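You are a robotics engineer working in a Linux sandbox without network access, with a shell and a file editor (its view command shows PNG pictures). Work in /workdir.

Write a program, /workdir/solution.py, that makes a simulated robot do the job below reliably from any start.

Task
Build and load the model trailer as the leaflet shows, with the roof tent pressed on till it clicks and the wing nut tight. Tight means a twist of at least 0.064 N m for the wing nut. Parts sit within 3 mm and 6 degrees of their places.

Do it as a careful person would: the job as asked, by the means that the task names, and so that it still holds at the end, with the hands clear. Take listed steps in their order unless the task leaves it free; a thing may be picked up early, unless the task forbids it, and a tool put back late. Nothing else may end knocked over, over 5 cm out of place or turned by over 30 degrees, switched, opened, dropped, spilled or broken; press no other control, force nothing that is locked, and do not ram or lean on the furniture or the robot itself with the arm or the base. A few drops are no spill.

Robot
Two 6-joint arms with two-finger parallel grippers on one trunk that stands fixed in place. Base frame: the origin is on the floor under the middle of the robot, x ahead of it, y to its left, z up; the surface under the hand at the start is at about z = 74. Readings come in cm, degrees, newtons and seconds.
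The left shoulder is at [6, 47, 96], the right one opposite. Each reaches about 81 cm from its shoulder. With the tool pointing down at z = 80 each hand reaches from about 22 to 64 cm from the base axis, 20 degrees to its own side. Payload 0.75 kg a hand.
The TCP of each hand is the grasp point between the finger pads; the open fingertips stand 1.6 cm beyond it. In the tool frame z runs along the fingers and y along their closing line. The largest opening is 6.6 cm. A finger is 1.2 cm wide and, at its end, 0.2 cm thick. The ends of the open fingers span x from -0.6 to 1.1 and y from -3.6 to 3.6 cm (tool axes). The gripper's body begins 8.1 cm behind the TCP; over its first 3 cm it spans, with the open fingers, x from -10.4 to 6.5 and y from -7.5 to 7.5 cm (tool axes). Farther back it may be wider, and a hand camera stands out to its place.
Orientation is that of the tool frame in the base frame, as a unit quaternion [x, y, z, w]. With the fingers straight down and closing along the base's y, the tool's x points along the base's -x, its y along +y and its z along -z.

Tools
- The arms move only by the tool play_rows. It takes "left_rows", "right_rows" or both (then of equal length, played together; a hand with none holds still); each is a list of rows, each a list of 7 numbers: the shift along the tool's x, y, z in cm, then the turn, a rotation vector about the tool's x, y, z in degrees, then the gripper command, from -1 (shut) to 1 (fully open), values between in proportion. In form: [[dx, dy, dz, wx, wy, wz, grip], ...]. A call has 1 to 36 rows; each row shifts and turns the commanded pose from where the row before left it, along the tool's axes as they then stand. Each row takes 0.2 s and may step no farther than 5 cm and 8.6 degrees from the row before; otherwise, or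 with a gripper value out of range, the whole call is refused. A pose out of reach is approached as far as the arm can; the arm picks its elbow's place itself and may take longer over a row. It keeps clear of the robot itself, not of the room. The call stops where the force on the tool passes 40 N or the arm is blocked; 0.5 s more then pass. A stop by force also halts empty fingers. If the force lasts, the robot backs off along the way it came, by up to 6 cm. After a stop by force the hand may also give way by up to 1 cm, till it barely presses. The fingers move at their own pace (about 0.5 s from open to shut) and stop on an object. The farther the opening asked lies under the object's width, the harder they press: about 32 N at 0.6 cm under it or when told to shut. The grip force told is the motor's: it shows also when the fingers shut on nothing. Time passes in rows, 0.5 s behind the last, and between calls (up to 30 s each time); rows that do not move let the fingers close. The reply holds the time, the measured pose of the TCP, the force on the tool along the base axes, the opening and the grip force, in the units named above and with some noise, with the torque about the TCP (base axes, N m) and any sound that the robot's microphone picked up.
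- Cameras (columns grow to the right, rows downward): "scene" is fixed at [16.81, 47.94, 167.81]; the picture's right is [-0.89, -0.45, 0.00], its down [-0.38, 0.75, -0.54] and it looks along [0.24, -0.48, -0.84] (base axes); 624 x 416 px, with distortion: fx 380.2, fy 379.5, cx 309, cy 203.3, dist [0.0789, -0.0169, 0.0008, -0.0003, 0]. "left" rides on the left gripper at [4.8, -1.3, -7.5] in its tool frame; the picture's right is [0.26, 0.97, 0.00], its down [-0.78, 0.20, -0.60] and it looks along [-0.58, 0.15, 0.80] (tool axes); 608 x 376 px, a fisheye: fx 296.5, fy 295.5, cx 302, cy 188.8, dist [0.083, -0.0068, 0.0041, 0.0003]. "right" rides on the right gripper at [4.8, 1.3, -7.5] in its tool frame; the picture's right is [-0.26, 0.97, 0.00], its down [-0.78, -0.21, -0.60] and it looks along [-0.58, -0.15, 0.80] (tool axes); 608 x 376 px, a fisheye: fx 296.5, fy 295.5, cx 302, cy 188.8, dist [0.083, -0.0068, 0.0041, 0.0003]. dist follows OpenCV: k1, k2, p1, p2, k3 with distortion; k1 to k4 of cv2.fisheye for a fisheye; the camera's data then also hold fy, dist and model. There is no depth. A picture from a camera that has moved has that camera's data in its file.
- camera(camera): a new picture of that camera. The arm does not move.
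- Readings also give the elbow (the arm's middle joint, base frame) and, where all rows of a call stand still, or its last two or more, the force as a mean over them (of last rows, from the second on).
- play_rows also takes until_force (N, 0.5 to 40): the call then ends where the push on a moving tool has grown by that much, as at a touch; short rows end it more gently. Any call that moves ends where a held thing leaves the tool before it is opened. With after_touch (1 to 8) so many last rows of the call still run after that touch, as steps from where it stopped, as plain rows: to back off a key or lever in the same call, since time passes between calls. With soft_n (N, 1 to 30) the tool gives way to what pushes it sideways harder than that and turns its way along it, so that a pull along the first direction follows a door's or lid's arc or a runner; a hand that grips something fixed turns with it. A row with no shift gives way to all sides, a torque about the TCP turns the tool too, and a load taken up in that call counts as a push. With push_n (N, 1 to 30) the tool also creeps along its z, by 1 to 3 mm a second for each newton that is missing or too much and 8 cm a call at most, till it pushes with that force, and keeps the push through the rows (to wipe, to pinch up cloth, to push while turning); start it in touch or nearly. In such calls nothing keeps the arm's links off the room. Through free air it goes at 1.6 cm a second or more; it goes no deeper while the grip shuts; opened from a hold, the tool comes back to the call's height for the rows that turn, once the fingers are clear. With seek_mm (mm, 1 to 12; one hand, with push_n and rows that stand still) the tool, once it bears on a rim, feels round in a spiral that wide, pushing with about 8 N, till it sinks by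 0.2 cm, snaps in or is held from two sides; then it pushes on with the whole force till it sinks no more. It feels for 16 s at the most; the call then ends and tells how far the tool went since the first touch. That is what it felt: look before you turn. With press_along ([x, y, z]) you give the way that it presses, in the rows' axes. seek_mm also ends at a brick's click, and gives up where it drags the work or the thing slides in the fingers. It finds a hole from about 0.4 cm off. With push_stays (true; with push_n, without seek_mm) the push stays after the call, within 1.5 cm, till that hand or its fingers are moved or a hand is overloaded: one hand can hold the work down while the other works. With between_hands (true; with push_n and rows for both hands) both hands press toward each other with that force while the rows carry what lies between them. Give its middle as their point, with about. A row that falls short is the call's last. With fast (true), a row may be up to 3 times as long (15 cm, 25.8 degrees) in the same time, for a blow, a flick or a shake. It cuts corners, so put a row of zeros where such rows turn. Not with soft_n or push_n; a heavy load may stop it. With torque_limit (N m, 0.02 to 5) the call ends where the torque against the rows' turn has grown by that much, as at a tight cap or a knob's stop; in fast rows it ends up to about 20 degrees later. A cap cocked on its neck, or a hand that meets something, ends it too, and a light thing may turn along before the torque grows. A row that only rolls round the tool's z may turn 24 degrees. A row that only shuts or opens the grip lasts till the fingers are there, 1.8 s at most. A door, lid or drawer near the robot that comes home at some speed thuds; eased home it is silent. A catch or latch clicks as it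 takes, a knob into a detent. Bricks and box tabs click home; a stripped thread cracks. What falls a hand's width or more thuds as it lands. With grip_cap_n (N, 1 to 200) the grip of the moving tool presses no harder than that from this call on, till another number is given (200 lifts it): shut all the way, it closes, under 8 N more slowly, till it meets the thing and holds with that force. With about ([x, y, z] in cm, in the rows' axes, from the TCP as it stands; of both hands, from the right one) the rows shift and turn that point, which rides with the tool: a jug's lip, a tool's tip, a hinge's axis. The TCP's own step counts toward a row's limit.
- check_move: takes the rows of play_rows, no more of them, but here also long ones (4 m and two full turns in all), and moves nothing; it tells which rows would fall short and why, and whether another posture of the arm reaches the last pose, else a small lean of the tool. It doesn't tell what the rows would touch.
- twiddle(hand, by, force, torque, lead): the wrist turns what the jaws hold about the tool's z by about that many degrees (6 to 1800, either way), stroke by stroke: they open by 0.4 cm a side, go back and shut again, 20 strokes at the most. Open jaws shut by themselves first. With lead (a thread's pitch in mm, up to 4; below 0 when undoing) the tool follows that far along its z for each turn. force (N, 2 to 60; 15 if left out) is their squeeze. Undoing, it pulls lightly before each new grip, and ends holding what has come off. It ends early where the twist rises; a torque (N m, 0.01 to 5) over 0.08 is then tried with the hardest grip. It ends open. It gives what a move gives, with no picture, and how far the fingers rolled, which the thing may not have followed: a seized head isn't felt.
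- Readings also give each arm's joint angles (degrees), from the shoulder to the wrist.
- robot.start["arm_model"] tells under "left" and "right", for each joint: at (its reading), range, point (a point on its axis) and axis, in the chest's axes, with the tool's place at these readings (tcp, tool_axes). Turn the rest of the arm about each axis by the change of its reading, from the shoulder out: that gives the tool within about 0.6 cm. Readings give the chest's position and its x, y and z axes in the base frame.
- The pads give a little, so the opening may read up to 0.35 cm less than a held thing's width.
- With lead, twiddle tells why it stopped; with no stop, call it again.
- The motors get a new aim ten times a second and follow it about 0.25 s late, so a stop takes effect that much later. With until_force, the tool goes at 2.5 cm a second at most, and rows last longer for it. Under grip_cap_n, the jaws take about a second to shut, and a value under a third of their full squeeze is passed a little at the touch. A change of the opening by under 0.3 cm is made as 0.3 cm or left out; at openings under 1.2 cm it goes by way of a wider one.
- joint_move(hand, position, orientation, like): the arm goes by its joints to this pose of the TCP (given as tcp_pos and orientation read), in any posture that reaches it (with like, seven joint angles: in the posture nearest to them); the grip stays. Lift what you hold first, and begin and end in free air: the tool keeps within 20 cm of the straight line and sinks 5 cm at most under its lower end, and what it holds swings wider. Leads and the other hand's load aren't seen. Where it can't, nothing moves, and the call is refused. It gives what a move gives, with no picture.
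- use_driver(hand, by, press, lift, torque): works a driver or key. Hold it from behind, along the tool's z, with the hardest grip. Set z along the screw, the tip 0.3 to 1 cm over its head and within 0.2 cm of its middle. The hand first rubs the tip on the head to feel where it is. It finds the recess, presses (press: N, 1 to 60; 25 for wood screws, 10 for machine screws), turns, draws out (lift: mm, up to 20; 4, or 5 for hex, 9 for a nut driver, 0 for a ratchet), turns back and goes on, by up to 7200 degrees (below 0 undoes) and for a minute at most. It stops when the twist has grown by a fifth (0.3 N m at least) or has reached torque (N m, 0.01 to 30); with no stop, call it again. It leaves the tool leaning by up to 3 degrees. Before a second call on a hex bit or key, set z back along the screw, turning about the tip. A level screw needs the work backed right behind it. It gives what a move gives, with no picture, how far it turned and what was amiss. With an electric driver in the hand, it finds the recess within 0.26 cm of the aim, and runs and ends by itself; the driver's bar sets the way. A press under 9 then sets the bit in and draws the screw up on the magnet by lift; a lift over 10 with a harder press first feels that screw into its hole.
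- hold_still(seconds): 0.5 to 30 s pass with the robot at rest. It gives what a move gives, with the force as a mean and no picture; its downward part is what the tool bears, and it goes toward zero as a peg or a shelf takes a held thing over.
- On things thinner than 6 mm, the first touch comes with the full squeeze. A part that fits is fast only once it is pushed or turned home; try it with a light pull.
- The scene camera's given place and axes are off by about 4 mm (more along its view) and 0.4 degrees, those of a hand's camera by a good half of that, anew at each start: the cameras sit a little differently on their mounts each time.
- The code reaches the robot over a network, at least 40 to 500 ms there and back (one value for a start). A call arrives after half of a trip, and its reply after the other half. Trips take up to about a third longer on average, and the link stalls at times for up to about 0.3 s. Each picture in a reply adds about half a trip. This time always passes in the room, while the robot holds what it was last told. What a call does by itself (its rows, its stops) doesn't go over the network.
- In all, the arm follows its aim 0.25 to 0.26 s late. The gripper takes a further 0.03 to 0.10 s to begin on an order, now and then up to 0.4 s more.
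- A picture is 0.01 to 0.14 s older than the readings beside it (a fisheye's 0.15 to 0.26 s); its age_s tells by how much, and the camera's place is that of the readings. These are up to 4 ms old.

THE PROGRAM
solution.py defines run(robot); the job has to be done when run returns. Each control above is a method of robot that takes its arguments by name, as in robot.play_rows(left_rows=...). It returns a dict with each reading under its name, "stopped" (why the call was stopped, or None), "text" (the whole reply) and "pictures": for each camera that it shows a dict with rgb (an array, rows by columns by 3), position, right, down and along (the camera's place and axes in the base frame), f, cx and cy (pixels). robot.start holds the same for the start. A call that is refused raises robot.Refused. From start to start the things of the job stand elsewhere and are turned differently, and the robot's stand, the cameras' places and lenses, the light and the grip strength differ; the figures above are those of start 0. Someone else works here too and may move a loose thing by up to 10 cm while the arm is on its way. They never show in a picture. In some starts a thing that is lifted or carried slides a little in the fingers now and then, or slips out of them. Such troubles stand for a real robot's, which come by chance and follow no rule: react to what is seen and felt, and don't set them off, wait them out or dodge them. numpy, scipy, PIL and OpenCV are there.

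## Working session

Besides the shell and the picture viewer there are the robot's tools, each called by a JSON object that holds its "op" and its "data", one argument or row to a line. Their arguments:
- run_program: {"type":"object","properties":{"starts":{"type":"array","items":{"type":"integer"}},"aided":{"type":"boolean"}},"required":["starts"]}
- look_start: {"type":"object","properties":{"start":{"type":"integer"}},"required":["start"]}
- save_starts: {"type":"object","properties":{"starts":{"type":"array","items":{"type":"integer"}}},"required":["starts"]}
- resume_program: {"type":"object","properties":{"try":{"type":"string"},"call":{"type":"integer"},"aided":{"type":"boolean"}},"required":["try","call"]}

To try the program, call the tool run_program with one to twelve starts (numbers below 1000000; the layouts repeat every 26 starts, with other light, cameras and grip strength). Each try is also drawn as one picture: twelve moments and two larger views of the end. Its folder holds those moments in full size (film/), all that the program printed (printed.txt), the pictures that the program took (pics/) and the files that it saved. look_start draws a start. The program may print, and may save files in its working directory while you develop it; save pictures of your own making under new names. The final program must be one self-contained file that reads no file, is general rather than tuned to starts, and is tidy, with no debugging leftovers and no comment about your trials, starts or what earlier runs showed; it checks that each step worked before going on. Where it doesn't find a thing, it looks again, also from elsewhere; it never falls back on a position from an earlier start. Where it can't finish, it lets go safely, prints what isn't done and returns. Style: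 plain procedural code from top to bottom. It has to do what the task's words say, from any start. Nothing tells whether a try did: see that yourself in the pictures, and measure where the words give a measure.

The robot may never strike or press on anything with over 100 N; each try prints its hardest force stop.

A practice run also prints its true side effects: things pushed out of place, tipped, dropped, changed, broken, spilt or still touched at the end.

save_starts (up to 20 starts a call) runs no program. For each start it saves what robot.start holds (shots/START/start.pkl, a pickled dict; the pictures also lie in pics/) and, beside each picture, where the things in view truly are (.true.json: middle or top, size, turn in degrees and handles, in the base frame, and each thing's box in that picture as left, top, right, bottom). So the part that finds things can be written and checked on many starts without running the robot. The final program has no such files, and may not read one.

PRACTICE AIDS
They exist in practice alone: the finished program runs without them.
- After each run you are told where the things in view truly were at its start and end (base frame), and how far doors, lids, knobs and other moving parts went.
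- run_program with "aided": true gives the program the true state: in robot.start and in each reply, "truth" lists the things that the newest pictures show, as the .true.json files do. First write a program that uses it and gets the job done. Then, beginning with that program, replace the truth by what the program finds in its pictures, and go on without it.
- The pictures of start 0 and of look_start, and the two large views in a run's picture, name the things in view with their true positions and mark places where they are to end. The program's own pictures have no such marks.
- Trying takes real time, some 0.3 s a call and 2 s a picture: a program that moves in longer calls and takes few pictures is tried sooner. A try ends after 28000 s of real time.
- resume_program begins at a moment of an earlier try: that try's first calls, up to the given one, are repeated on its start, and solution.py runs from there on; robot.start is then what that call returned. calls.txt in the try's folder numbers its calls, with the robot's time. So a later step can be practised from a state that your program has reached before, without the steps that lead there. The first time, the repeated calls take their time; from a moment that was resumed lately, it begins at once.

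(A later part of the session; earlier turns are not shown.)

{"op": "run_program", "data": {
  "starts": [182,183,184,185,186,187,188,189,190,191,192,193]
}}

```text
start 182: the program ran to its end; ended at 2028 s after 1136 calls; force stops 0; side effects: none; picture: runs/032_start182/film.png
truly, at the start (base frame, cm): model water tank middle [66.6, 27.2, 75.9], turned -46.0 degrees; model cool box middle [57.0, 22.7, 76.6], turned -90.0 degrees; model tool chest middle [57.0, 15.4, 76.4], turned -90.0 degrees; model gas bottle middle [34.8, 15.7, 77.1], turned -174.0 degrees; model fuel can middle [49.0, 30.7, 77.1], turned -90.0 degrees; model mudguard middle [48.5, 36.8, 75.1], turned -179.0 degrees; long side panel middle [33.5, 4.2, 77.0], turned -90.0 degrees; short end panel middle [38.0, -34.3, 77.0], turned -90.0 degrees; rack hoop middle [47.8, -32.3, 79.8], turned -90.0 degrees; model fuel can middle [49.0, 23.9, 77.1], turned -90.0 degrees; model mudguard middle [31.0, 33.2, 75.6], turned -7.0 degrees; long side panel middle [33.5, -16.8, 77.0], turned -90.0 degrees; short end panel middle [33.0, -34.3, 77.0], turned -90.0 degrees; rack hoop middle [43.0, -32.3, 79.8], turned -90.0 degrees; roof rack middle [56.5, -35.8, 77.6], turned -90.0 degrees; trailer spare wheel middle [40.5, 17.7, 76.1], turned -90.0 degrees
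truly, at the end (base frame, cm): model water tank middle [46.3, -8.6, 83.0], turned -88.0 degrees; model cool box middle [46.5, -14.2, 82.8], turned 92.0 degrees; model tool chest middle [46.6, -19.8, 82.6], turned -88.0 degrees; model gas bottle middle [46.0, 0.8, 82.7], turned 22.0 degrees; model fuel can middle [43.4, -1.6, 82.7], turned 91.0 degrees; model mudguard middle [54.4, -15.0, 80.4], turned -89.0 degrees; long side panel middle [40.8, -14.4, 81.9], turned -88.0 degrees; short end panel middle [46.2, -4.8, 81.9], turned 1.0 degrees; rack hoop middle [46.2, -4.8, 84.7], turned 1.0 degrees; model fuel can middle [48.8, -1.4, 82.7], turned -91.0 degrees; model mudguard middle [38.4, -15.4, 80.4], turned 91.0 degrees; long side panel middle [52.0, -14.1, 81.9], turned -88.0 degrees; short end panel middle [46.6, -23.6, 81.9], turned -179.0 degrees; rack hoop middle [46.6, -23.6, 84.7], turned 2.0 degrees; roof rack middle [46.4, -14.2, 90.3], turned -89.0 degrees; trailer spare wheel middle [46.5, -19.4, 90.1], turned 91.0 degrees
began 20:57:21
The trailer is built: the tent clicked and the wing nut is tight.
ended 21:44:32 calls 1136 real 2831 in robot 2329 cpu 249

start 183: the program ran to its end; ended at 2188 s after 1124 calls; force stops 0; side effects: none; picture: runs/032_start183/film.png
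truly, at the start (base frame, cm): model water tank middle [64.6, 27.6, 76.5], turned 38.0 degrees; model cool box middle [57.0, 27.7, 76.6], turned -90.0 degrees; model tool chest middle [57.0, 20.4, 76.4], turned -90.0 degrees; model gas bottle middle [49.0, 23.2, 77.1], turned -90.0 degrees; model fuel can middle [43.6, 42.1, 76.2], turned -22.0 degrees; model mudguard middle [41.5, 32.7, 76.0], turned -90.0 degrees; long side panel middle [33.5, 9.2, 77.0], turned -90.0 degrees; short end panel middle [38.0, -29.3, 77.0], turned -90.0 degrees; rack hoop middle [47.8, -27.3, 79.8], turned -90.0 degrees; model fuel can middle [26.1, 26.3, 74.8], turned -123.0 degrees; model mudguard middle [32.4, 40.1, 75.6], turned -52.0 degrees; long side panel middle [33.5, -11.8, 77.0], turned -90.0 degrees; short end panel middle [33.0, -29.3, 77.0], turned -90.0 degrees; rack hoop middle [43.0, -27.3, 79.8], turned -90.0 degrees; roof rack middle [56.5, -30.8, 77.6], turned -90.0 degrees; trailer spare wheel middle [40.5, 22.7, 76.1], turned -90.0 degrees
truly, at the end (base frame, cm): model water tank middle [46.2, -3.5, 83.0], turned 91.0 degrees; model cool box middle [46.3, -9.1, 82.8], turned 91.0 degrees; model tool chest middle [46.3, -14.8, 82.6], turned -89.0 degrees; model gas bottle middle [46.1, 5.8, 82.7], turned -105.0 degrees; model fuel can middle [43.4, 3.5, 82.7], turned 90.0 degrees; model mudguard middle [54.2, -10.0, 80.4], turned -90.0 degrees; long side panel middle [40.7, -9.2, 81.9], turned -89.0 degrees; short end panel middle [46.1, 0.2, 81.9], turned -179.0 degrees; rack hoop middle [46.1, 0.3, 84.7], turned -179.0 degrees; model fuel can middle [48.8, 3.5, 82.7], turned 91.0 degrees; model mudguard middle [38.2, -10.2, 80.4], turned 91.0 degrees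; long side panel middle [51.8, -9.1, 81.9], turned -89.0 degrees; short end panel middle [46.3, -18.6, 81.9], turned -180.0 degrees; rack hoop middle [46.3, -18.5, 84.7], turned -179.0 degrees; roof rack middle [46.2, -9.1, 90.2], turned -90.0 degrees; trailer spare wheel middle [46.3, -14.3, 90.1], turned 90.0 degrees
began 20:56:48
The trailer is built: the tent clicked and the wing nut is tight.
ended 21:48:05 calls 1124 real 3077 in robot 2549 cpu 263

start 184: the program ran to its end; ended at 2193 s after 1189 calls; force stops 0; side effects: none; picture: runs/032_start184/film.png
truly, at the start (base frame, cm): model water tank middle [66.5, 32.2, 75.9], turned -159.0 degrees; model cool box middle [57.0, 27.7, 76.6], turned -90.0 degrees; model tool chest middle [57.0, 20.4, 76.4], turned -90.0 degrees; model gas bottle middle [30.0, 23.3, 77.1], turned 99.0 degrees; model fuel can middle [32.1, 41.8, 76.2], turned 117.0 degrees; model mudguard middle [41.5, 32.7, 76.0], turned -90.0 degrees; long side panel middle [33.5, 9.2, 77.0], turned -90.0 degrees; short end panel middle [38.0, -29.3, 77.0], turned -90.0 degrees; rack hoop middle [47.8, -27.3, 79.8], turned -90.0 degrees; model fuel can middle [49.0, 28.9, 77.1], turned -90.0 degrees; model mudguard middle [31.7, 33.0, 75.6], turned -2.0 degrees; long side panel middle [33.5, -11.8, 77.0], turned -90.0 degrees; short end panel middle [33.0, -29.3, 77.0], turned -90.0 degrees; rack hoop middle [43.0, -27.3, 79.8], turned -90.0 degrees; roof rack middle [56.5, -30.8, 77.6], turned -90.0 degrees; trailer spare wheel middle [40.5, 22.7, 76.1], turned -90.0 degrees
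truly, at the end (base frame, cm): model water tank middle [46.2, -3.7, 83.0], turned 92.0 degrees; model cool box middle [46.4, -9.3, 82.8], turned 91.0 degrees; model tool chest middle [46.4, -15.0, 82.6], turned -89.0 degrees; model gas bottle middle [46.0, 5.7, 82.7], turned -155.0 degrees; model fuel can middle [43.3, 3.4, 82.7], turned -89.0 degrees; model mudguard middle [54.4, -10.1, 80.4], turned 91.0 degrees; long side panel middle [40.8, -9.4, 81.9], turned -89.0 degrees; short end panel middle [46.2, 0.1, 81.9], turned -179.0 degrees; rack hoop middle [46.2, 0.1, 84.7], turned -179.0 degrees; model fuel can middle [48.8, 3.5, 82.7], turned -88.0 degrees; model mudguard middle [38.4, -10.4, 80.4], turned 91.0 degrees; long side panel middle [52.0, -9.2, 81.9], turned 91.0 degrees; short end panel middle [46.6, -18.7, 81.9], turned -179.0 degrees; rack hoop middle [46.5, -18.7, 84.7], turned -179.0 degrees; roof rack middle [46.4, -9.3, 90.2], turned -89.0 degrees; trailer spare wheel middle [46.4, -14.5, 90.1], turned 91.0 degrees
began 20:58:07
The trailer is built: the tent clicked and the wing nut is tight.
ended 21:48:55 calls 1189 real 3049 in robot 2536 cpu 262

start 185: the program ran to its end; ended at 2192 s after 1139 calls; force stops 0; side effects: none; picture: runs/032_start185/film.png
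truly, at the start (base frame, cm): model water tank middle [65.6, 22.7, 76.4], turned 57.0 degrees; model cool box middle [57.0, 22.7, 76.6], turned -90.0 degrees; model tool chest middle [57.0, 15.4, 76.4], turned -90.0 degrees; model gas bottle middle [35.2, 15.9, 77.1], turned 175.0 degrees; model fuel can middle [46.7, 30.9, 77.1], turned 26.0 degrees; model mudguard middle [41.5, 27.7, 76.0], turned -90.0 degrees; long side panel middle [33.5, 4.2, 77.0], turned -90.0 degrees; short end panel middle [38.0, -34.3, 77.0], turned -90.0 degrees; rack hoop middle [47.8, -32.3, 79.8], turned -90.0 degrees; model fuel can middle [38.3, 36.9, 76.2], turned -167.0 degrees; model mudguard middle [34.7, 26.0, 76.0], turned -90.0 degrees; long side panel middle [33.5, -16.8, 77.0], turned -90.0 degrees; short end panel middle [33.0, -34.3, 77.0], turned -90.0 degrees; rack hoop middle [43.0, -32.3, 79.8], turned -90.0 degrees; roof rack middle [56.5, -35.8, 77.6], turned -90.0 degrees; trailer spare wheel middle [40.5, 17.7, 76.1], turned -90.0 degrees
truly, at the end (base frame, cm): model water tank middle [46.3, -8.6, 83.0], turned 91.0 degrees; model cool box middle [46.4, -14.2, 82.8], turned 91.0 degrees; model tool chest middle [46.4, -19.8, 82.6], turned -89.0 degrees; model gas bottle middle [46.1, 0.7, 82.7], turned 86.0 degrees; model fuel can middle [48.8, -1.5, 82.7], turned 90.0 degrees; model mudguard middle [54.3, -15.1, 80.4], turned -89.0 degrees; long side panel middle [40.7, -14.3, 81.9], turned -89.0 degrees; short end panel middle [46.2, -4.8, 81.9], turned 0.0 degrees; rack hoop middle [46.2, -4.8, 84.7], turned 1.0 degrees; model fuel can middle [43.4, -1.6, 82.7], turned -90.0 degrees; model mudguard middle [38.3, -15.3, 80.4], turned -89.0 degrees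; long side panel middle [51.9, -14.2, 81.9], turned -89.0 degrees; short end panel middle [46.5, -23.6, 81.9], turned -179.0 degrees; rack hoop middle [46.4, -23.7, 84.7], turned 1.0 degrees; roof rack middle [46.3, -14.3, 90.2], turned -90.0 degrees; trailer spare wheel middle [46.4, -19.5, 90.1], turned 121.0 degrees
began 20:56:47
The trailer is built: the tent clicked and the wing nut is tight.
ended 21:49:36 calls 1139 real 3169 in robot 2676 cpu 252

start 186: the program ran to its end; ended at 2260 s after 1292 calls; force stops 0; side effects: none; picture: runs/032_start186/film.png
truly, at the start (base frame, cm): model water tank middle [57.0, 35.2, 76.8], turned -90.0 degrees; model cool box middle [66.6, 31.6, 75.7], turned 1.0 degrees; model tool chest middle [57.0, 20.4, 76.4], turned -90.0 degrees; model gas bottle middle [49.0, 23.2, 77.1], turned -90.0 degrees; model fuel can middle [42.4, 36.0, 77.1], turned 97.0 degrees; model mudguard middle [32.0, 42.0, 75.1], turned 0.0 degrees; long side panel middle [33.5, 9.2, 77.0], turned -90.0 degrees; short end panel middle [38.0, -29.3, 77.0], turned -90.0 degrees; rack hoop middle [47.8, -27.3, 79.8], turned -90.0 degrees; model fuel can middle [45.3, 41.1, 76.2], turned -171.0 degrees; model mudguard middle [32.4, 32.5, 76.0], turned 93.0 degrees; long side panel middle [33.5, -11.8, 77.0], turned -90.0 degrees; short end panel middle [33.0, -29.3, 77.0], turned -90.0 degrees; rack hoop middle [43.0, -27.3, 79.8], turned -90.0 degrees; roof rack middle [56.5, -30.8, 77.6], turned -90.0 degrees; trailer spare wheel middle [40.5, 22.7, 76.1], turned -90.0 degrees
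truly, at the end (base frame, cm): model water tank middle [46.3, -3.9, 83.0], turned 91.0 degrees; model cool box middle [46.5, -9.4, 82.8], turned 91.0 degrees; model tool chest middle [46.5, -15.0, 82.6], turned -89.0 degrees; model gas bottle middle [46.2, 5.5, 82.7], turned -104.0 degrees; model fuel can middle [49.0, 3.4, 82.7], turned -88.0 degrees; model mudguard middle [38.5, -10.5, 80.4], turned 91.0 degrees; long side panel middle [40.9, -9.5, 81.9], turned -89.0 degrees; short end panel middle [46.3, 0.0, 81.9], turned -179.0 degrees; rack hoop middle [46.3, 0.0, 84.7], turned 1.0 degrees; model fuel can middle [43.6, 3.3, 82.7], turned -90.0 degrees; model mudguard middle [54.4, -10.3, 80.4], turned 91.0 degrees; long side panel middle [52.1, -9.3, 81.9], turned 91.0 degrees; short end panel middle [46.6, -18.8, 81.9], turned -180.0 degrees; rack hoop middle [46.6, -18.8, 84.7], turned -179.0 degrees; roof rack middle [46.4, -9.5, 90.2], turned -89.0 degrees; trailer spare wheel middle [46.5, -14.7, 90.1], turned 151.0 degrees
began 20:57:19
The trailer is built: the tent clicked and the wing nut is tight.
ended 21:50:29 calls 1292 real 3190 in robot 2656 cpu 275

start 187: the program ran to its end; ended at 4026 s after 1848 calls; force stops 0; side effects: none; picture: runs/032_start187/film.png
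truly, at the start (base frame, cm): model water tank middle [73.7, 34.1, 76.6], turned -88.0 degrees; model cool box middle [67.0, 27.7, 76.6], turned -90.0 degrees; model tool chest middle [67.0, 20.4, 76.4], turned -90.0 degrees; model gas bottle middle [59.0, 23.2, 77.1], turned -90.0 degrees; model fuel can middle [58.1, 38.6, 77.1], turned -54.0 degrees; model mudguard middle [51.5, 32.7, 76.0], turned -90.0 degrees; long side panel middle [43.5, 9.2, 77.0], turned -90.0 degrees; short end panel middle [48.0, -29.3, 77.0], turned -90.0 degrees; rack hoop middle [57.8, -27.3, 79.8], turned -90.0 degrees; model fuel can middle [40.0, 33.5, 77.1], turned -157.0 degrees; model mudguard middle [44.5, 32.7, 76.0], turned -90.0 degrees; long side panel middle [43.5, -11.8, 77.0], turned -90.0 degrees; short end panel middle [43.0, -29.3, 77.0], turned -90.0 degrees; rack hoop middle [53.0, -27.3, 79.8], turned -90.0 degrees; roof rack middle [66.5, -30.8, 77.6], turned -90.0 degrees; trailer spare wheel middle [50.5, 22.7, 76.1], turned -90.0 degrees
truly, at the end (base frame, cm): model water tank middle [56.2, -5.3, 83.0], turned 68.0 degrees; model cool box middle [54.1, -10.5, 82.8], turned -112.0 degrees; model tool chest middle [52.1, -15.7, 82.6], turned -112.0 degrees; model gas bottle middle [59.6, 3.4, 82.7], turned -104.0 degrees; model fuel can middle [56.3, 2.2, 82.7], turned -112.0 degrees; model mudguard middle [61.2, -14.4, 80.4], turned -112.0 degrees; long side panel middle [48.9, -8.4, 81.9], turned -112.0 degrees; short end panel middle [57.6, -1.8, 81.9], turned 158.0 degrees; rack hoop middle [50.7, -19.3, 84.7], turned 158.0 degrees; model fuel can middle [61.3, 0.3, 82.7], turned -112.0 degrees; model mudguard middle [46.4, -8.6, 80.4], turned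 68.0 degrees; long side panel middle [59.3, -12.6, 81.9], turned -112.0 degrees; short end panel middle [50.6, -19.2, 81.9], turned -22.0 degrees; rack hoop middle [57.7, -1.8, 84.7], turned 158.0 degrees; roof rack middle [37.1, 6.1, 76.2], turned -89.0 degrees; trailer spare wheel middle [37.2, 0.9, 76.1], turned -103.0 degrees
began 20:58:07
Not done: nut
ended 22:20:38 calls 1848 real 4952 in robot 4073 cpu 646

start 188: the program ran to its end; ended at 2507 s after 1384 calls; force stops 0; side effects: none; picture: runs/032_start188/film.png
truly, at the start (base frame, cm): model water tank middle [74.1, 35.2, 76.6], turned -104.0 degrees; model cool box middle [67.0, 27.7, 76.6], turned -90.0 degrees; model tool chest middle [67.0, 20.4, 76.4], turned -90.0 degrees; model gas bottle middle [52.0, 42.0, 76.2], turned 73.0 degrees; model fuel can middle [59.8, 36.6, 77.1], turned 34.0 degrees; model mudguard middle [51.5, 32.7, 76.0], turned -90.0 degrees; long side panel middle [43.5, 9.2, 77.0], turned -90.0 degrees; short end panel middle [48.0, -29.3, 77.0], turned -90.0 degrees; rack hoop middle [57.8, -27.3, 79.8], turned -90.0 degrees; model fuel can middle [35.6, 38.3, 74.8], turned 68.0 degrees; model mudguard middle [44.5, 32.7, 76.0], turned -90.0 degrees; long side panel middle [43.5, -11.8, 77.0], turned -90.0 degrees; short end panel middle [43.0, -29.3, 77.0], turned -90.0 degrees; rack hoop middle [53.0, -27.3, 79.8], turned -90.0 degrees; roof rack middle [66.5, -30.8, 77.6], turned -90.0 degrees; trailer spare wheel middle [50.5, 22.7, 76.1], turned -90.0 degrees
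truly, at the end (base frame, cm): model water tank middle [55.2, -5.1, 83.0], turned -102.0 degrees; model gas bottle middle [57.2, 4.0, 82.7], turned -85.0 degrees; model fuel can middle [59.3, 1.3, 82.7], turned 78.0 degrees; model mudguard middle [61.7, -13.3, 80.4], turned -102.0 degrees; long side panel middle [48.6, -9.5, 81.9], turned -102.0 degrees; short end panel middle [56.0, -1.4, 81.9], turned 168.0 degrees; rack hoop middle [52.0, -19.8, 84.7], turned 168.0 degrees; model fuel can middle [54.0, 2.3, 82.7], turned -102.0 degrees; model mudguard middle [46.0, -10.0, 80.4], turned 78.0 degrees; long side panel middle [59.5, -11.9, 81.9], turned -102.0 degrees; short end panel middle [52.0, -19.8, 81.9], turned -12.0 degrees; rack hoop middle [56.1, -1.4, 84.7], turned 168.0 degrees; roof rack middle [54.1, -10.6, 90.3], turned -103.0 degrees; trailer spare wheel middle [52.9, -15.6, 90.1], turned -163.0 degrees; wing nut middle [52.9, -15.7, 92.1], turned -8.0 degrees; model roof tent middle [54.9, -7.1, 90.1], turned 77.0 degrees
began 20:56:47
The trailer is built: the tent clicked and the wing nut is tight.
ended 21:55:27 calls 1384 real 3520 in robot 3032 cpu 263

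start 189: the program ran to its end; ended at 2483 s after 1177 calls; force stops 0; side effects: none; picture: runs/032_start189/film.png
truly, at the start (base frame, cm): model water tank middle [65.2, 21.0, 76.5], turned 52.0 degrees; model cool box middle [57.0, 17.7, 76.6], turned -90.0 degrees; model tool chest middle [57.0, 10.4, 76.4], turned -90.0 degrees; model gas bottle middle [34.5, 11.7, 77.1], turned -11.0 degrees; model fuel can middle [32.6, 20.9, 77.1], turned 114.0 degrees; model mudguard middle [41.7, 30.4, 75.6], turned 81.0 degrees; long side panel middle [33.5, -0.8, 77.0], turned -90.0 degrees; short end panel middle [38.0, -39.3, 77.0], turned -90.0 degrees; rack hoop middle [47.8, -37.3, 79.8], turned -90.0 degrees; model fuel can middle [48.6, 31.1, 76.2], turned 146.0 degrees; model mudguard middle [32.5, 31.9, 75.1], turned -7.0 degrees; long side panel middle [33.5, -21.8, 77.0], turned -90.0 degrees; short end panel middle [33.0, -39.3, 77.0], turned -90.0 degrees; rack hoop middle [43.0, -37.3, 79.8], turned -90.0 degrees; roof rack middle [56.5, -40.8, 77.6], turned -90.0 degrees; trailer spare wheel middle [40.5, 12.7, 76.1], turned -90.0 degrees
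truly, at the end (base frame, cm): model water tank middle [46.3, -13.5, 83.0], turned -89.0 degrees; model cool box middle [46.5, -19.0, 82.8], turned -88.0 degrees; model tool chest middle [46.6, -24.6, 82.6], turned 91.0 degrees; model gas bottle middle [46.1, -4.1, 82.7], turned -41.0 degrees; model fuel can middle [48.9, -6.2, 82.7], turned 92.0 degrees; model mudguard middle [54.5, -19.8, 80.4], turned 91.0 degrees; long side panel middle [40.8, -19.2, 81.9], turned -89.0 degrees; short end panel middle [46.2, -9.7, 81.9], turned -179.0 degrees; rack hoop middle [46.2, -9.6, 84.7], turned -179.0 degrees; model fuel can middle [43.4, -6.4, 82.7], turned -88.0 degrees; model mudguard middle [38.5, -20.3, 80.4], turned -88.0 degrees; long side panel middle [52.1, -18.9, 81.9], turned -89.0 degrees; short end panel middle [46.7, -28.4, 81.9], turned -179.0 degrees; rack hoop middle [46.6, -28.4, 84.7], turned 1.0 degrees; roof rack middle [46.4, -19.0, 90.2], turned -89.0 degrees; trailer spare wheel middle [46.5, -24.2, 90.1], turned 143.0 degrees
began 20:57:21
The trailer is built: the tent clicked and the wing nut is tight.
ended 21:51:57 calls 1177 real 3276 in robot 2730 cpu 276

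start 190: the program ran to its end; ended at 2136 s after 1131 calls; force stops 0; side effects: none; picture: runs/032_start190/film.png
truly, at the start (base frame, cm): model water tank middle [63.8, 34.5, 76.6], turned -13.0 degrees; model cool box middle [64.6, 24.6, 76.2], turned 10.0 degrees; model tool chest middle [57.0, 20.4, 76.4], turned -90.0 degrees; model gas bottle middle [33.5, 41.9, 76.2], turned 90.0 degrees; model fuel can middle [46.7, 40.9, 76.7], turned -77.0 degrees; model mudguard middle [41.5, 32.7, 76.0], turned -90.0 degrees; long side panel middle [33.5, 9.2, 77.0], turned -90.0 degrees; short end panel middle [38.0, -29.3, 77.0], turned -90.0 degrees; rack hoop middle [47.8, -27.3, 79.8], turned -90.0 degrees; model fuel can middle [49.0, 28.9, 77.1], turned -90.0 degrees; model mudguard middle [29.7, 27.1, 75.6], turned -49.0 degrees; long side panel middle [33.5, -11.8, 77.0], turned -90.0 degrees; short end panel middle [33.0, -29.3, 77.0], turned -90.0 degrees; rack hoop middle [43.0, -27.3, 79.8], turned -90.0 degrees; roof rack middle [56.5, -30.8, 77.6], turned -90.0 degrees; trailer spare wheel middle [40.5, 22.7, 76.1], turned -90.0 degrees
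truly, at the end (base frame, cm): model water tank middle [46.0, -3.8, 83.0], turned -90.0 degrees; model cool box middle [46.1, -9.4, 82.8], turned -90.0 degrees; model tool chest middle [46.0, -15.1, 82.6], turned -90.0 degrees; model gas bottle middle [46.0, 5.6, 82.7], turned -74.0 degrees; model fuel can middle [43.4, 3.3, 82.7], turned 90.0 degrees; model mudguard middle [38.0, -10.4, 80.4], turned -90.0 degrees; long side panel middle [40.5, -9.4, 81.9], turned -90.0 degrees; short end panel middle [46.0, 0.0, 81.9], turned -180.0 degrees; rack hoop middle [46.1, -0.1, 84.7], turned 0.0 degrees; model fuel can middle [48.7, 3.3, 82.7], turned -90.0 degrees; model mudguard middle [54.0, -10.5, 80.4], turned -90.0 degrees; long side panel middle [51.7, -9.4, 81.9], turned 90.0 degrees; short end panel middle [46.1, -18.8, 81.9], turned -180.0 degrees; rack hoop middle [46.0, -18.8, 84.7], turned 180.0 degrees; roof rack middle [46.0, -9.5, 90.3], turned -90.0 degrees; trailer spare wheel middle [46.1, -14.7, 90.1], turned 89.0 degrees
began 20:57:24
The trailer is built: the tent clicked and the wing nut is tight.
ended 21:46:55 calls 1131 real 2971 in robot 2443 cpu 260

start 191: the program ran to its end; ended at 2212 s after 1322 calls; force stops 0; side effects: none; picture: runs/032_start191/film.png
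truly, at the start (base frame, cm): model water tank middle [64.8, 33.8, 76.5], turned -74.0 degrees; model cool box middle [57.0, 27.7, 76.6], turned -90.0 degrees; model tool chest middle [57.0, 20.4, 76.4], turned -90.0 degrees; model gas bottle middle [49.0, 23.2, 77.1], turned -90.0 degrees; model fuel can middle [42.2, 36.5, 77.1], turned -14.0 degrees; model mudguard middle [35.0, 41.0, 75.1], turned 5.0 degrees; long side panel middle [33.5, 9.2, 77.0], turned -90.0 degrees; short end panel middle [38.0, -29.3, 77.0], turned -90.0 degrees; rack hoop middle [47.8, -27.3, 79.8], turned -90.0 degrees; model fuel can middle [32.9, 22.7, 77.1], turned -106.0 degrees; model mudguard middle [34.5, 32.7, 76.0], turned -90.0 degrees; long side panel middle [33.5, -11.8, 77.0], turned -90.0 degrees; short end panel middle [33.0, -29.3, 77.0], turned -90.0 degrees; rack hoop middle [43.0, -27.3, 79.8], turned -90.0 degrees; roof rack middle [56.5, -30.8, 77.6], turned -90.0 degrees; trailer spare wheel middle [40.5, 22.7, 76.1], turned -90.0 degrees
truly, at the end (base frame, cm): model water tank middle [46.3, -3.8, 83.0], turned -90.0 degrees; model cool box middle [46.3, -9.3, 82.8], turned 90.0 degrees; model tool chest middle [46.4, -14.9, 82.6], turned -90.0 degrees; model gas bottle middle [46.2, 5.6, 82.7], turned -90.0 degrees; model fuel can middle [43.6, 3.4, 82.7], turned 90.0 degrees; model mudguard middle [38.3, -10.3, 80.4], turned 90.0 degrees; long side panel middle [40.7, -9.3, 81.9], turned -90.0 degrees; short end panel middle [46.2, 0.1, 81.9], turned 180.0 degrees; rack hoop middle [46.3, 0.1, 84.7], turned 0.0 degrees; model fuel can middle [48.9, 3.3, 82.7], turned 90.0 degrees; model mudguard middle [54.3, -10.3, 80.4], turned 90.0 degrees; long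 side panel middle [51.9, -9.3, 81.9], turned -90.0 degrees; short end panel middle [46.3, -18.7, 81.9], turned -180.0 degrees; rack hoop middle [46.3, -18.7, 84.7], turned 180.0 degrees; roof rack middle [46.3, -9.3, 90.2], turned -90.0 degrees; trailer spare wheel middle [46.3, -14.5, 90.1], turned 146.0 degrees
began 20:56:48
The trailer is built: the tent clicked and the wing nut is tight.
ended 21:51:28 calls 1322 real 3281 in robot 2748 cpu 282

start 192: the program ran to its end; ended at 2228 s after 1222 calls; force stops 0; side effects: none; picture: runs/032_start192/film.png
truly, at the start (base frame, cm): model water tank middle [57.0, 35.2, 76.8], turned -90.0 degrees; model cool box middle [66.6, 25.5, 75.7], turned 134.0 degrees; model tool chest middle [57.0, 20.4, 76.4], turned -90.0 degrees; model gas bottle middle [49.0, 23.2, 77.1], turned -90.0 degrees; model fuel can middle [49.9, 38.4, 77.1], turned -15.0 degrees; model mudguard middle [43.2, 39.9, 75.6], turned 60.0 degrees; long side panel middle [33.5, 9.2, 77.0], turned -90.0 degrees; short end panel middle [38.0, -29.3, 77.0], turned -90.0 degrees; rack hoop middle [47.8, -27.3, 79.8], turned -90.0 degrees; model fuel can middle [28.5, 42.0, 74.8], turned 41.0 degrees; model mudguard middle [31.2, 30.2, 75.6], turned 23.0 degrees; long side panel middle [33.5, -11.8, 77.0], turned -90.0 degrees; short end panel middle [33.0, -29.3, 77.0], turned -90.0 degrees; rack hoop middle [43.0, -27.3, 79.8], turned -90.0 degrees; roof rack middle [56.5, -30.8, 77.6], turned -90.0 degrees; trailer spare wheel middle [40.5, 22.7, 76.1], turned -90.0 degrees
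truly, at the end (base frame, cm): model water tank middle [46.4, -3.6, 83.0], turned 90.0 degrees; model cool box middle [46.4, -9.2, 82.8], turned 90.0 degrees; model tool chest middle [46.4, -14.7, 82.6], turned -90.0 degrees; model gas bottle middle [46.2, 5.7, 82.7], turned -90.0 degrees; model fuel can middle [49.0, 3.5, 82.7], turned 90.0 degrees; model mudguard middle [38.3, -10.2, 80.4], turned 90.0 degrees; long side panel middle [40.7, -9.3, 81.9], turned -90.0 degrees; short end panel middle [46.3, 0.2, 81.9], turned 180.0 degrees; rack hoop middle [46.3, 0.2, 84.7], turned 0.0 degrees; model fuel can middle [43.6, 3.4, 82.7], turned -90.0 degrees; model mudguard middle [54.3, -10.1, 80.4], turned -89.0 degrees; long side panel middle [52.0, -9.2, 81.9], turned -90.0 degrees; short end panel middle [46.4, -18.6, 81.9], turned -180.0 degrees; rack hoop middle [46.4, -18.6, 84.7], turned -180.0 degrees; roof rack middle [46.3, -9.2, 90.2], turned -90.0 degrees; trailer spare wheel middle [46.4, -14.4, 90.1], turned 150.0 degrees
began 20:58:00
The trailer is built: the tent clicked and the wing nut is tight.
ended 21:51:23 calls 1222 real 3203 in robot 2677 cpu 270

start 193: the program ran to its end; ended at 2090 s after 1159 calls; force stops 0; side effects: none; picture: runs/032_start193/film.png
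truly, at the start (base frame, cm): model water tank middle [66.0, 25.5, 75.9], turned 97.0 degrees; model cool box middle [65.0, 17.1, 76.2], turned -135.0 degrees; model tool chest middle [57.0, 10.4, 76.4], turned -90.0 degrees; model gas bottle middle [26.9, 24.0, 75.1], turned 92.0 degrees; model fuel can middle [37.5, 27.4, 77.1], turned 78.0 degrees; model mudguard middle [41.5, 22.7, 76.0], turned -90.0 degrees; long side panel middle [33.5, -0.8, 77.0], turned -90.0 degrees; short end panel middle [38.0, -39.3, 77.0], turned -90.0 degrees; rack hoop middle [47.8, -37.3, 79.8], turned -90.0 degrees; model fuel can middle [49.0, 18.9, 77.1], turned -90.0 degrees; model mudguard middle [30.7, 30.6, 75.6], turned 120.0 degrees; long side panel middle [33.5, -21.8, 77.0], turned -90.0 degrees; short end panel middle [33.0, -39.3, 77.0], turned -90.0 degrees; rack hoop middle [43.0, -37.3, 79.8], turned -90.0 degrees; roof rack middle [56.5, -40.8, 77.6], turned -90.0 degrees; trailer spare wheel middle [40.5, 12.7, 76.1], turned -90.0 degrees
truly, at the end (base frame, cm): model water tank middle [50.4, -11.6, 83.0], turned 90.0 degrees; model cool box middle [50.4, -17.2, 82.8], turned 90.0 degrees; model tool chest middle [50.5, -22.8, 82.6], turned 90.0 degrees; model gas bottle middle [50.3, -2.3, 82.7], turned -104.0 degrees; model fuel can middle [47.7, -4.6, 82.7], turned 90.0 degrees; model mudguard middle [58.4, -18.2, 80.4], turned -90.0 degrees; long side panel middle [44.8, -17.2, 81.9], turned -90.0 degrees; short end panel middle [50.4, -7.8, 81.9], turned 0.0 degrees; rack hoop middle [50.4, -7.9, 84.7], turned 0.0 degrees; model fuel can middle [53.1, -4.5, 82.7], turned 90.0 degrees; model mudguard middle [42.4, -18.2, 80.4], turned 90.0 degrees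; long side panel middle [56.0, -17.2, 81.9], turned 90.0 degrees; short end panel middle [50.4, -26.6, 81.9], turned 180.0 degrees; rack hoop middle [50.4, -26.6, 84.7], turned 0.0 degrees; roof rack middle [50.4, -17.3, 90.2], turned -90.0 degrees; trailer spare wheel middle [50.3, -22.5, 90.1], turned 150.0 degrees
began 20:58:05
The trailer is built: the tent clicked and the wing nut is tight.
ended 21:46:02 calls 1159 real 2878 in robot 2366 cpu 246
```

```bash
cd /workdir/runs/032_start187; awk '/CHECKPOINT 14 /,0' trace.txt | grep -vE "^\[[0-9]+\] *(try|comb|carrier|trailer|ready|stock)" | cut -c1-170 | awk '/CHECKPOINT 16 /,0' | head -130; awk '/CHECKPOINT 14 /,/CHECKPOINT 16 /' trace.txt | grep -E "stand|DRAW|MOVE|in\?|seated|MISSED|worked" | cut -c1-170
```

```text
[1386] CHECKPOINT 16 time 2433.70 real 3317.51
[1386]   plan 1.29 [0] 0
[1386] MOVE tent 1 right True 5.18 lean 26.18 25.00 [0.92 0.   2.47] [55.65 -6.74 88.86] 2433.70
[1388]    sight tent 1 0.89 134.52 [-0.08  0.1   0.09  0.12 -0.68 -0.17]
[1391]    sight tent 1 0.83 127.27 [ 0.02 -0.02  0.03  0.09 -0.34 -0.07]
[1393]    in [-0.05  0.09 -0.04 -0.12  0.02 -0.52]
[1394]    shut 5.07 5.18 33.10
[1397]    load tent 1 0.80 119.64 [ 0.01  0.01 -0.02 -0.58 -0.35  0.04]
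[1401]    load tent 1 0.77 115.85 [-0.   -0.   -0.   -0.04  0.02  0.03]
[1401]   over 0.80 [ 0.11 -0.13  0.64 -0.17 -0.47  0.18]
[1403]   lowered 0.25 [ 0.07 -0.    0.09  0.01  0.09 -0.06] [9.1, 5.4, 3.3]
[1404]   lowered -0.15 [ 0.    0.02  0.1   0.05  0.31 -0.15] [5.8, 3.7, 3.5]
[1405]    load tent 1 0.78 117.77 [-0.   -0.    0.    0.24 -0.05  0.11]
[1405]   in? 0.08 0.14 [ 0.07 -0.    0.1  -0.35  0.35 -0.19]
[1406]   pressing 0.60 0 [0.5, 0.4, 6.3]
[1407]   pressing 0.95 0 [-0.8, -1.0, 5.8]
[1408]   pressing 1.30 0 [-0.2, -0.6, 7.2]
[1409]   pressing 1.65 0 [-0.6, -2.0, 9.0]
[1410]   pressing 2.00 0 [2.0, 0.4, 14.7]
[1411]   pressing 2.35 0 [-2.1, -2.4, 14.0]
[1412]   pressing 2.70 0 [2.2, -0.7, 17.0]
[1413]   pressed 3.05 1 [-2.4, -4.5, 18.5]
[1418] CHECKPOINT 17 time 2484.20 real 3388.78
[1418]   plan 5.32 [2, 0] 0
[1418] MOVE nut 1 left False 3.02 lean 0.77 0.00 [0.   0.1  2.76] [36.86  0.32 73.97] 2484.20
[1421]    sight nut 1 0.77 50.45 [ 0.06  0.01 -0.07  1.21 -0.22  0.49]
[1424]    sight nut 1 0.73 55.53 [-0.02  0.03  0.04 -0.67 -0.06  0.35]
[1428]    in [-0.03  0.02 -0.01 -0.05  0.11  0.2 ]
[1429]    shut 2.89 3.02 33.30
[1432]    load nut 1 0.65 46.72 [-0.03  0.01 -0.07  0.01 -0.08  0.44]
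[1434]    down [ 0.04 -0.22 -0.09 -0.44 -0.21 -0.09]
[1438]   plan 0.82 [0] 0
[1438] MOVE nut 1 right True 3.02 lean 0.00 0.00 [0.   0.1  2.11] [ 52.42 -14.99  91.51] 2523.20
[1441]    sight nut 1 0.68 45.71 [-0.18 -0.25 -0.09 -0.54  1.05 -0.27]
[1444]    sight nut 1 0.82 63.99 [-0.03  0.05  0.02 -0.53 -0.15  0.01]
[1446]    in [ 0.09 -0.05 -0.02  0.04  0.25  0.05]
[1447]    shut 2.89 3.02 32.90
[1450]    load nut 1 0.62 44.33 [-0.03 -0.01 -0.01  0.59  0.08 -0.14]
[1454]    load nut 1 0.70 50.45 [-0.01  0.    0.04  0.49  0.59  0.23]
[1454]   over 1.23 [ 0.   -0.11  1.04 -0.73 -0.13 -0.09]
[1463]   lowered 0.69 [-0.02 -0.07  0.96 -0.16 -0.15 -0.1 ] [12.1, 7.9, 3.4]
[1464]   lowered 0.30 [ 0.04 -0.08  0.66 -0.25 -0.24 -0.05] [3.4, 2.3, 1.6]
[1465]    load nut 1 0.67 48.31 [ 0.   -0.03 -0.03  0.41  0.86 -0.77]
[1465]   in? 0.21 0.57 [-0.19  0.05  0.57 -1.97 -1.22  0.58]
[1465] INSERT FAILED
[1468]    load nut 1 0.67 49.77 [-0.08  0.01 -0.21 -2.47  5.83  0.67]
[1470]    down [ 1.03 -0.22  3.29 -1.92 -0.9  -0.09]
[1474]   plan 0.88 [0] 0
[1474] MOVE nut 1 right True 3.02 lean 1.40 0.00 [-0.   -0.1   2.11] [ 52.51 -14.93  91.51] 2589.40
[1476]    sight nut 1 0.24 16.04 [ 0.05  0.11  0.08 -0.01 -0.71 -2.15]
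[1483] SEARCH nut 1 [37.13  0.2  74.82] 0.45 [ 38.56   1.61  74.83  81.26 -46.43 -45.14]
[1489] SEARCH nut 1 [45.86 30.41 74.82] 0.45 [ 38.56   1.61  74.83  81.26 -46.43 -45.14]
[1495] SEARCH nut 1 [67.86 30.58 74.82] 0.45 [ 38.56   1.61  74.83  81.26 -46.43 -45.14]
[1502] SEARCH nut 1 [48.04  6.43 74.82] 0.45 [ 38.56   1.61  74.83  81.26 -46.43 -45.14]
[1509] SEARCH nut 1 [ 48.21 -15.57  74.82] 0.45 [ 38.56   1.61  74.83  81.26 -46.43 -45.14]
[1516] SEARCH nut 1 [ 50.4  -39.55  74.82] 0.45 [ 35.7    3.68  73.97   0.53  -0.18 -75.88]
[1522] SEARCH nut 1 [ 68.26 -21.41  74.82] 0.45 [ 35.7    3.68  73.97   0.53  -0.18 -75.88]
[1522]   plan 1.41 [0] 0
[1522] MOVE nut 1 right True 3.02 lean 0.52 0.00 [-0.   -0.1   2.11] [ 52.51 -14.93  91.51] 2766.00
[1524]    sight nut 1 0.29 19.56 [-0.51 -0.08 -0.01 -0.11  0.49 -0.23]
[1531] SEARCH nut 1 [35.67  3.66 74.82] 0.46 [ 38.21   1.82  74.73  85.24 -28.98 -28.62]
[1537] SEARCH nut 1 [45.86 30.41 74.82] 0.46 [ 38.21   1.82  74.73  85.24 -28.98 -28.62]
[1543] SEARCH nut 1 [67.86 30.58 74.82] 0.46 [ 38.21   1.82  74.73  85.24 -28.98 -28.62]
[1550] SEARCH nut 1 [48.04  6.43 74.82] 0.46 [ 38.21   1.82  74.73  85.24 -28.98 -28.62]
[1557] SEARCH nut 1 [ 48.21 -15.57  74.82] 0.46 [ 38.21   1.82  74.73  85.24 -28.98 -28.62]
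[1564] SEARCH nut 1 [ 50.4  -39.55  74.82] 0.50 [ 35.81   3.71  73.98   1.18  -0.33 -75.89]
[1564]   plan 1.32 [0] 0
[1564] MOVE nut 1 right True 3.02 lean 1.14 0.00 [-0.   -0.1   2.11] [ 52.51 -14.93  91.51] 2925.90
[1566]    sight nut 1 0.32 21.76 [-0.5  -0.05  0.18  0.03 -0.28 -3.41]
[1573] SEARCH nut 1 [35.77  3.68 74.82] 0.45 [ 37.87   2.12  74.71  99.95 -13.03 -24.15]
[1579] SEARCH nut 1 [45.86 30.41 74.82] 0.45 [ 37.87   2.12  74.71  99.95 -13.03 -24.15]
[1585] SEARCH nut 1 [67.86 30.58 74.82] 0.45 [ 37.87   2.12  74.71  99.95 -13.03 -24.15]
[1592] SEARCH nut 1 [48.04  6.43 74.82] 0.45 [ 37.87   2.12  74.71  99.95 -13.03 -24.15]
[1599] SEARCH nut 1 [ 48.21 -15.57  74.82] 0.45 [ 37.87   2.12  74.71  99.95 -13.03 -24.15]
[1606] SEARCH nut 1 [ 50.4  -39.55  74.82] 0.47 [ 35.78   3.64  73.99   0.55  -0.27 -76.79]
[1612] SEARCH nut 1 [ 68.26 -21.41  74.82] 0.47 [ 35.78   3.64  73.99   0.55  -0.27 -76.79]
[1612]   plan 1.41 [0] 0
[1612] MOVE nut 1 right True 3.02 lean 0.57 0.00 [-0.   -0.1   2.11] [ 52.51 -14.93  91.51] 3108.90
[1614]    sight nut 1 0.25 16.33 [-0.57 -0.21 -0.07 -1.84 -0.19  0.54]
[1621] SEARCH nut 1 [35.75  3.61 74.82] 0.42 [ 37.83   2.16  74.88  98.85 -10.95 -24.14]
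[1627] SEARCH nut 1 [45.86 30.41 74.82] 0.42 [ 37.83   2.16  74.88  98.85 -10.95 -24.14]
[1633] SEARCH nut 1 [67.86 30.58 74.82] 0.42 [ 37.83   2.16  74.88  98.85 -10.95 -24.14]
[1640] SEARCH nut 1 [48.04  6.43 74.82] 0.42 [ 37.83   2.16  74.88  98.85 -10.95 -24.14]
[1647] SEARCH nut 1 [ 48.21 -15.57  74.82] 0.42 [ 37.83   2.16  74.88  98.85 -10.95 -24.14]
[1654] SEARCH nut 1 [ 50.4  -39.55  74.82] 0.52 [ 35.77   3.64  74.     0.85  -0.12 -75.34]
[1654]   plan 1.33 [0] 0
[1654] MOVE nut 1 right True 3.02 lean 0.80 0.00 [-0.   -0.1   2.11] [ 52.51 -14.93  91.51] 3261.90
[1656]    sight nut 1 0.24 15.88 [-0.57 -0.11 -0.01 -1.26  0.21 -1.37]
[1663] SEARCH nut 1 [35.74  3.61 74.82] 0.44 [ 38.63   1.34  74.77  79.78 -46.51 -45.3 ]
[1669] SEARCH nut 1 [45.86 30.41 74.82] 0.44 [ 38.63   1.34  74.77  79.78 -46.51 -45.3 ]
[1675] SEARCH nut 1 [67.86 30.58 74.82] 0.44 [ 38.63   1.34  74.77  79.78 -46.51 -45.3 ]
[1682] SEARCH nut 1 [48.04  6.43 74.82] 0.44 [ 38.63   1.34  74.77  79.78 -46.51 -45.3 ]
[1689] SEARCH nut 1 [ 48.21 -15.57  74.82] 0.44 [ 38.63   1.34  74.77  79.78 -46.51 -45.3 ]
[1696] SEARCH nut 1 [ 50.4  -39.55  74.82] 0.48 [ 36.12   3.59  74.16  12.43 -14.51 -77.13]
[1702] SEARCH nut 1 [ 68.26 -21.41  74.82] 0.48 [ 36.12   3.59  74.16  12.43 -14.51 -77.13]
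[1702]   plan 1.02 [0] 0
[1702] MOVE nut 1 right True 3.02 lean 17.68 0.00 [-0.   -0.1   2.11] [ 52.51 -14.93  91.51] 3449.20
[1704]    sight nut 1 0.33 22.02 [-0.33 -0.27  0.01  0.52 -1.13 -1.63]
[1711] SEARCH nut 1 [35.88  3.56 74.82] 0.44 [ 38.3    1.86  74.72  98.27 -26.67 -35.93]
[1717] SEARCH nut 1 [45.86 30.41 74.82] 0.44 [ 38.3    1.86  74.72  98.27 -26.67 -35.93]
[1723] SEARCH nut 1 [67.86 30.58 74.82] 0.44 [ 38.3    1.86  74.72  98.27 -26.67 -35.93]
[1730] SEARCH nut 1 [48.04  6.43 74.82] 0.44 [ 38.3    1.86  74.72  98.27 -26.67 -35.93]
[1737] SEARCH nut 1 [ 48.21 -15.57  74.82] 0.44 [ 38.3    1.86  74.72  98.27 -26.67 -35.93]
[1744] SEARCH nut 1 [ 50.4  -39.55  74.82] 0.49 [ 35.81   3.65  74.     0.61   0.17 -75.65]
[1750] SEARCH nut 1 [ 68.26 -21.41  74.82] 0.49 [ 35.81   3.65  74.     0.61   0.17 -75.65]
[1750]   plan 1.39 [0] 0
[1750] MOVE nut 1 right True 3.02 lean 0.59 0.00 [-0.   -0.1   2.11] [ 52.51 -14.93  91.51] 3644.30
[1752]    sight nut 1 0.25 16.30 [-0.26 -0.09  0.1   0.78  1.01  0.23]
[1759] SEARCH nut 1 [35.78  3.62 74.82] 0.47 [ 38.61   1.38  74.73  81.45 -45.86 -43.91]
[1765] SEARCH nut 1 [45.86 30.41 74.82] 0.47 [ 38.61   1.38  74.73  81.45 -45.86 -43.91]
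[1771] SEARCH nut 1 [67.86 30.58 74.82] 0.47 [ 38.61   1.38  74.73  81.45 -45.86 -43.91]
[1778] SEARCH nut 1 [48.04  6.43 74.82] 0.47 [ 38.61   1.38  74.73  81.45 -45.86 -43.91]
[1785] SEARCH nut 1 [ 48.21 -15.57  74.82] 0.47 [ 38.61   1.38  74.73  81.45 -45.86 -43.91]
[1792] SEARCH nut 1 [ 50.4  -39.55  74.82] 0.50 [ 35.77   3.65  74.     0.62   0.01 -75.41]
[1798] SEARCH nut 1 [ 68.26 -21.41  74.82] 0.50 [ 35.77   3.65  74.     0.62   0.01 -75.41]
[1798]   plan 1.38 [0] 0
[1798] MOVE nut 1 right True 3.02 lean 0.58 0.00 [-0.   -0.1   2.11] [ 52.51 -14.93  91.51] 3832.10
[1800]    sight nut 1 0.32 21.46 [-0.57 -0.07  0.2   0.16 -0.81 -2.07]
[1807] SEARCH nut 1 [35.74  3.62 74.82] 0.43 [ 37.86   2.14  74.71 100.03 -11.84 -23.86]
[1813] SEARCH nut 1 [45.86 30.41 74.82] 0.43 [ 37.86   2.14  74.71 100.03 -11.84 -23.86]
[1819] SEARCH nut 1 [67.86 30.58 74.82] 0.43 [ 37.86   2.14  74.71 100.03 -11.84 -23.86]
[1826] SEARCH nut 1 [48.04  6.43 74.82] 0.43 [ 37.86   2.14  74.71 100.03 -11.84 -23.86]
[1833] SEARCH nut 1 [ 48.21 -15.57  74.82] 0.43 [ 37.86   2.14  74.71 100.03 -11.84 -23.86]
[1840] SEARCH nut 1 [ 50.4  -39.55  74.82] 0.46 [ 35.76   3.65  73.99   0.81  -0.25 -75.47]
[1846] SEARCH nut 1 [ 68.26 -21.41  74.82] 0.46 [ 35.76   3.65  73.99   0.81  -0.25 -75.47]
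[1236] stand (-6.4, -3, -20) 2.94 13.36
[1236] DRAW 0.59 29.19 [-0.36  0.47  0.    0.    0.   29.19] [-5.6   6.68  2.93] 20.00 [ 0.32  0.12  0.99 12.  ] [0.3  0.05 0.45 0.38]
[1252] DRAW 1.55 9.92 [ 0.6   1.43  0.   -0.48 -0.33  9.92] [-5.6  -6.89  2.91] 10.00 [ 0.34  0.11  0.73 12.  ] [0.3  0.05 0.45 0.38]
[1270] DRAW 0.24 1.34 [ 0.12 -0.2  -0.04  0.04 -0.54 -1.34] [-5.6  -0.5   2.82] 5.00 [0.32 0.05 0.46 0.44] [0.3  0.05 0.45 0.38]
[1270] MOVE rack 1 right True 0.45 lean 5.01 5.00 [-5.07 -2.7   2.02] [ 54.3  -10.25  88.39] 2230.40
[1305]   in? 0.40 1.31 [ 0.1   0.34  1.12  0.32 -1.4  -0.35]
[1305]   MISSED rack 1 False
[1320]   in? 0.06 0.17 [ 0.05  0.02  0.13  0.17 -0.15  0.05]
[1326]   seated? 1 0.75 0 False
[1328]   seated? 2 0.75 0 False
[1328] MOVE wheel 1 left False 5.66 lean 8.78 10.00 [0.   0.62 2.32] [43.6  -1.08 74.82] 2323.00
[1346] MOVE wheel 1 right True 5.66 lean 5.00 5.00 [-0.13  0.5   2.37] [ 52.45 -15.18  88.81] 2362.50
[1374]   worked 1.95 [0. 0.] [0.1, 0.3, 4.3]
[1375]   worked 1.50 [0. 0.] [2.1, 0.8, 2.8]
[1376]   worked 0.86 [0. 0.] [-5.5, -4.0, 0.2]
[1377]   worked 0.61 [0. 0.] [-7.1, -3.8, 0.2]
[1378]   worked 0.04 [0. 0.] [6.1, 3.1, 6.2]
[1384]   seated? 1 0.81 0 False
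[1386]   seated? 2 0.79 0 False
```

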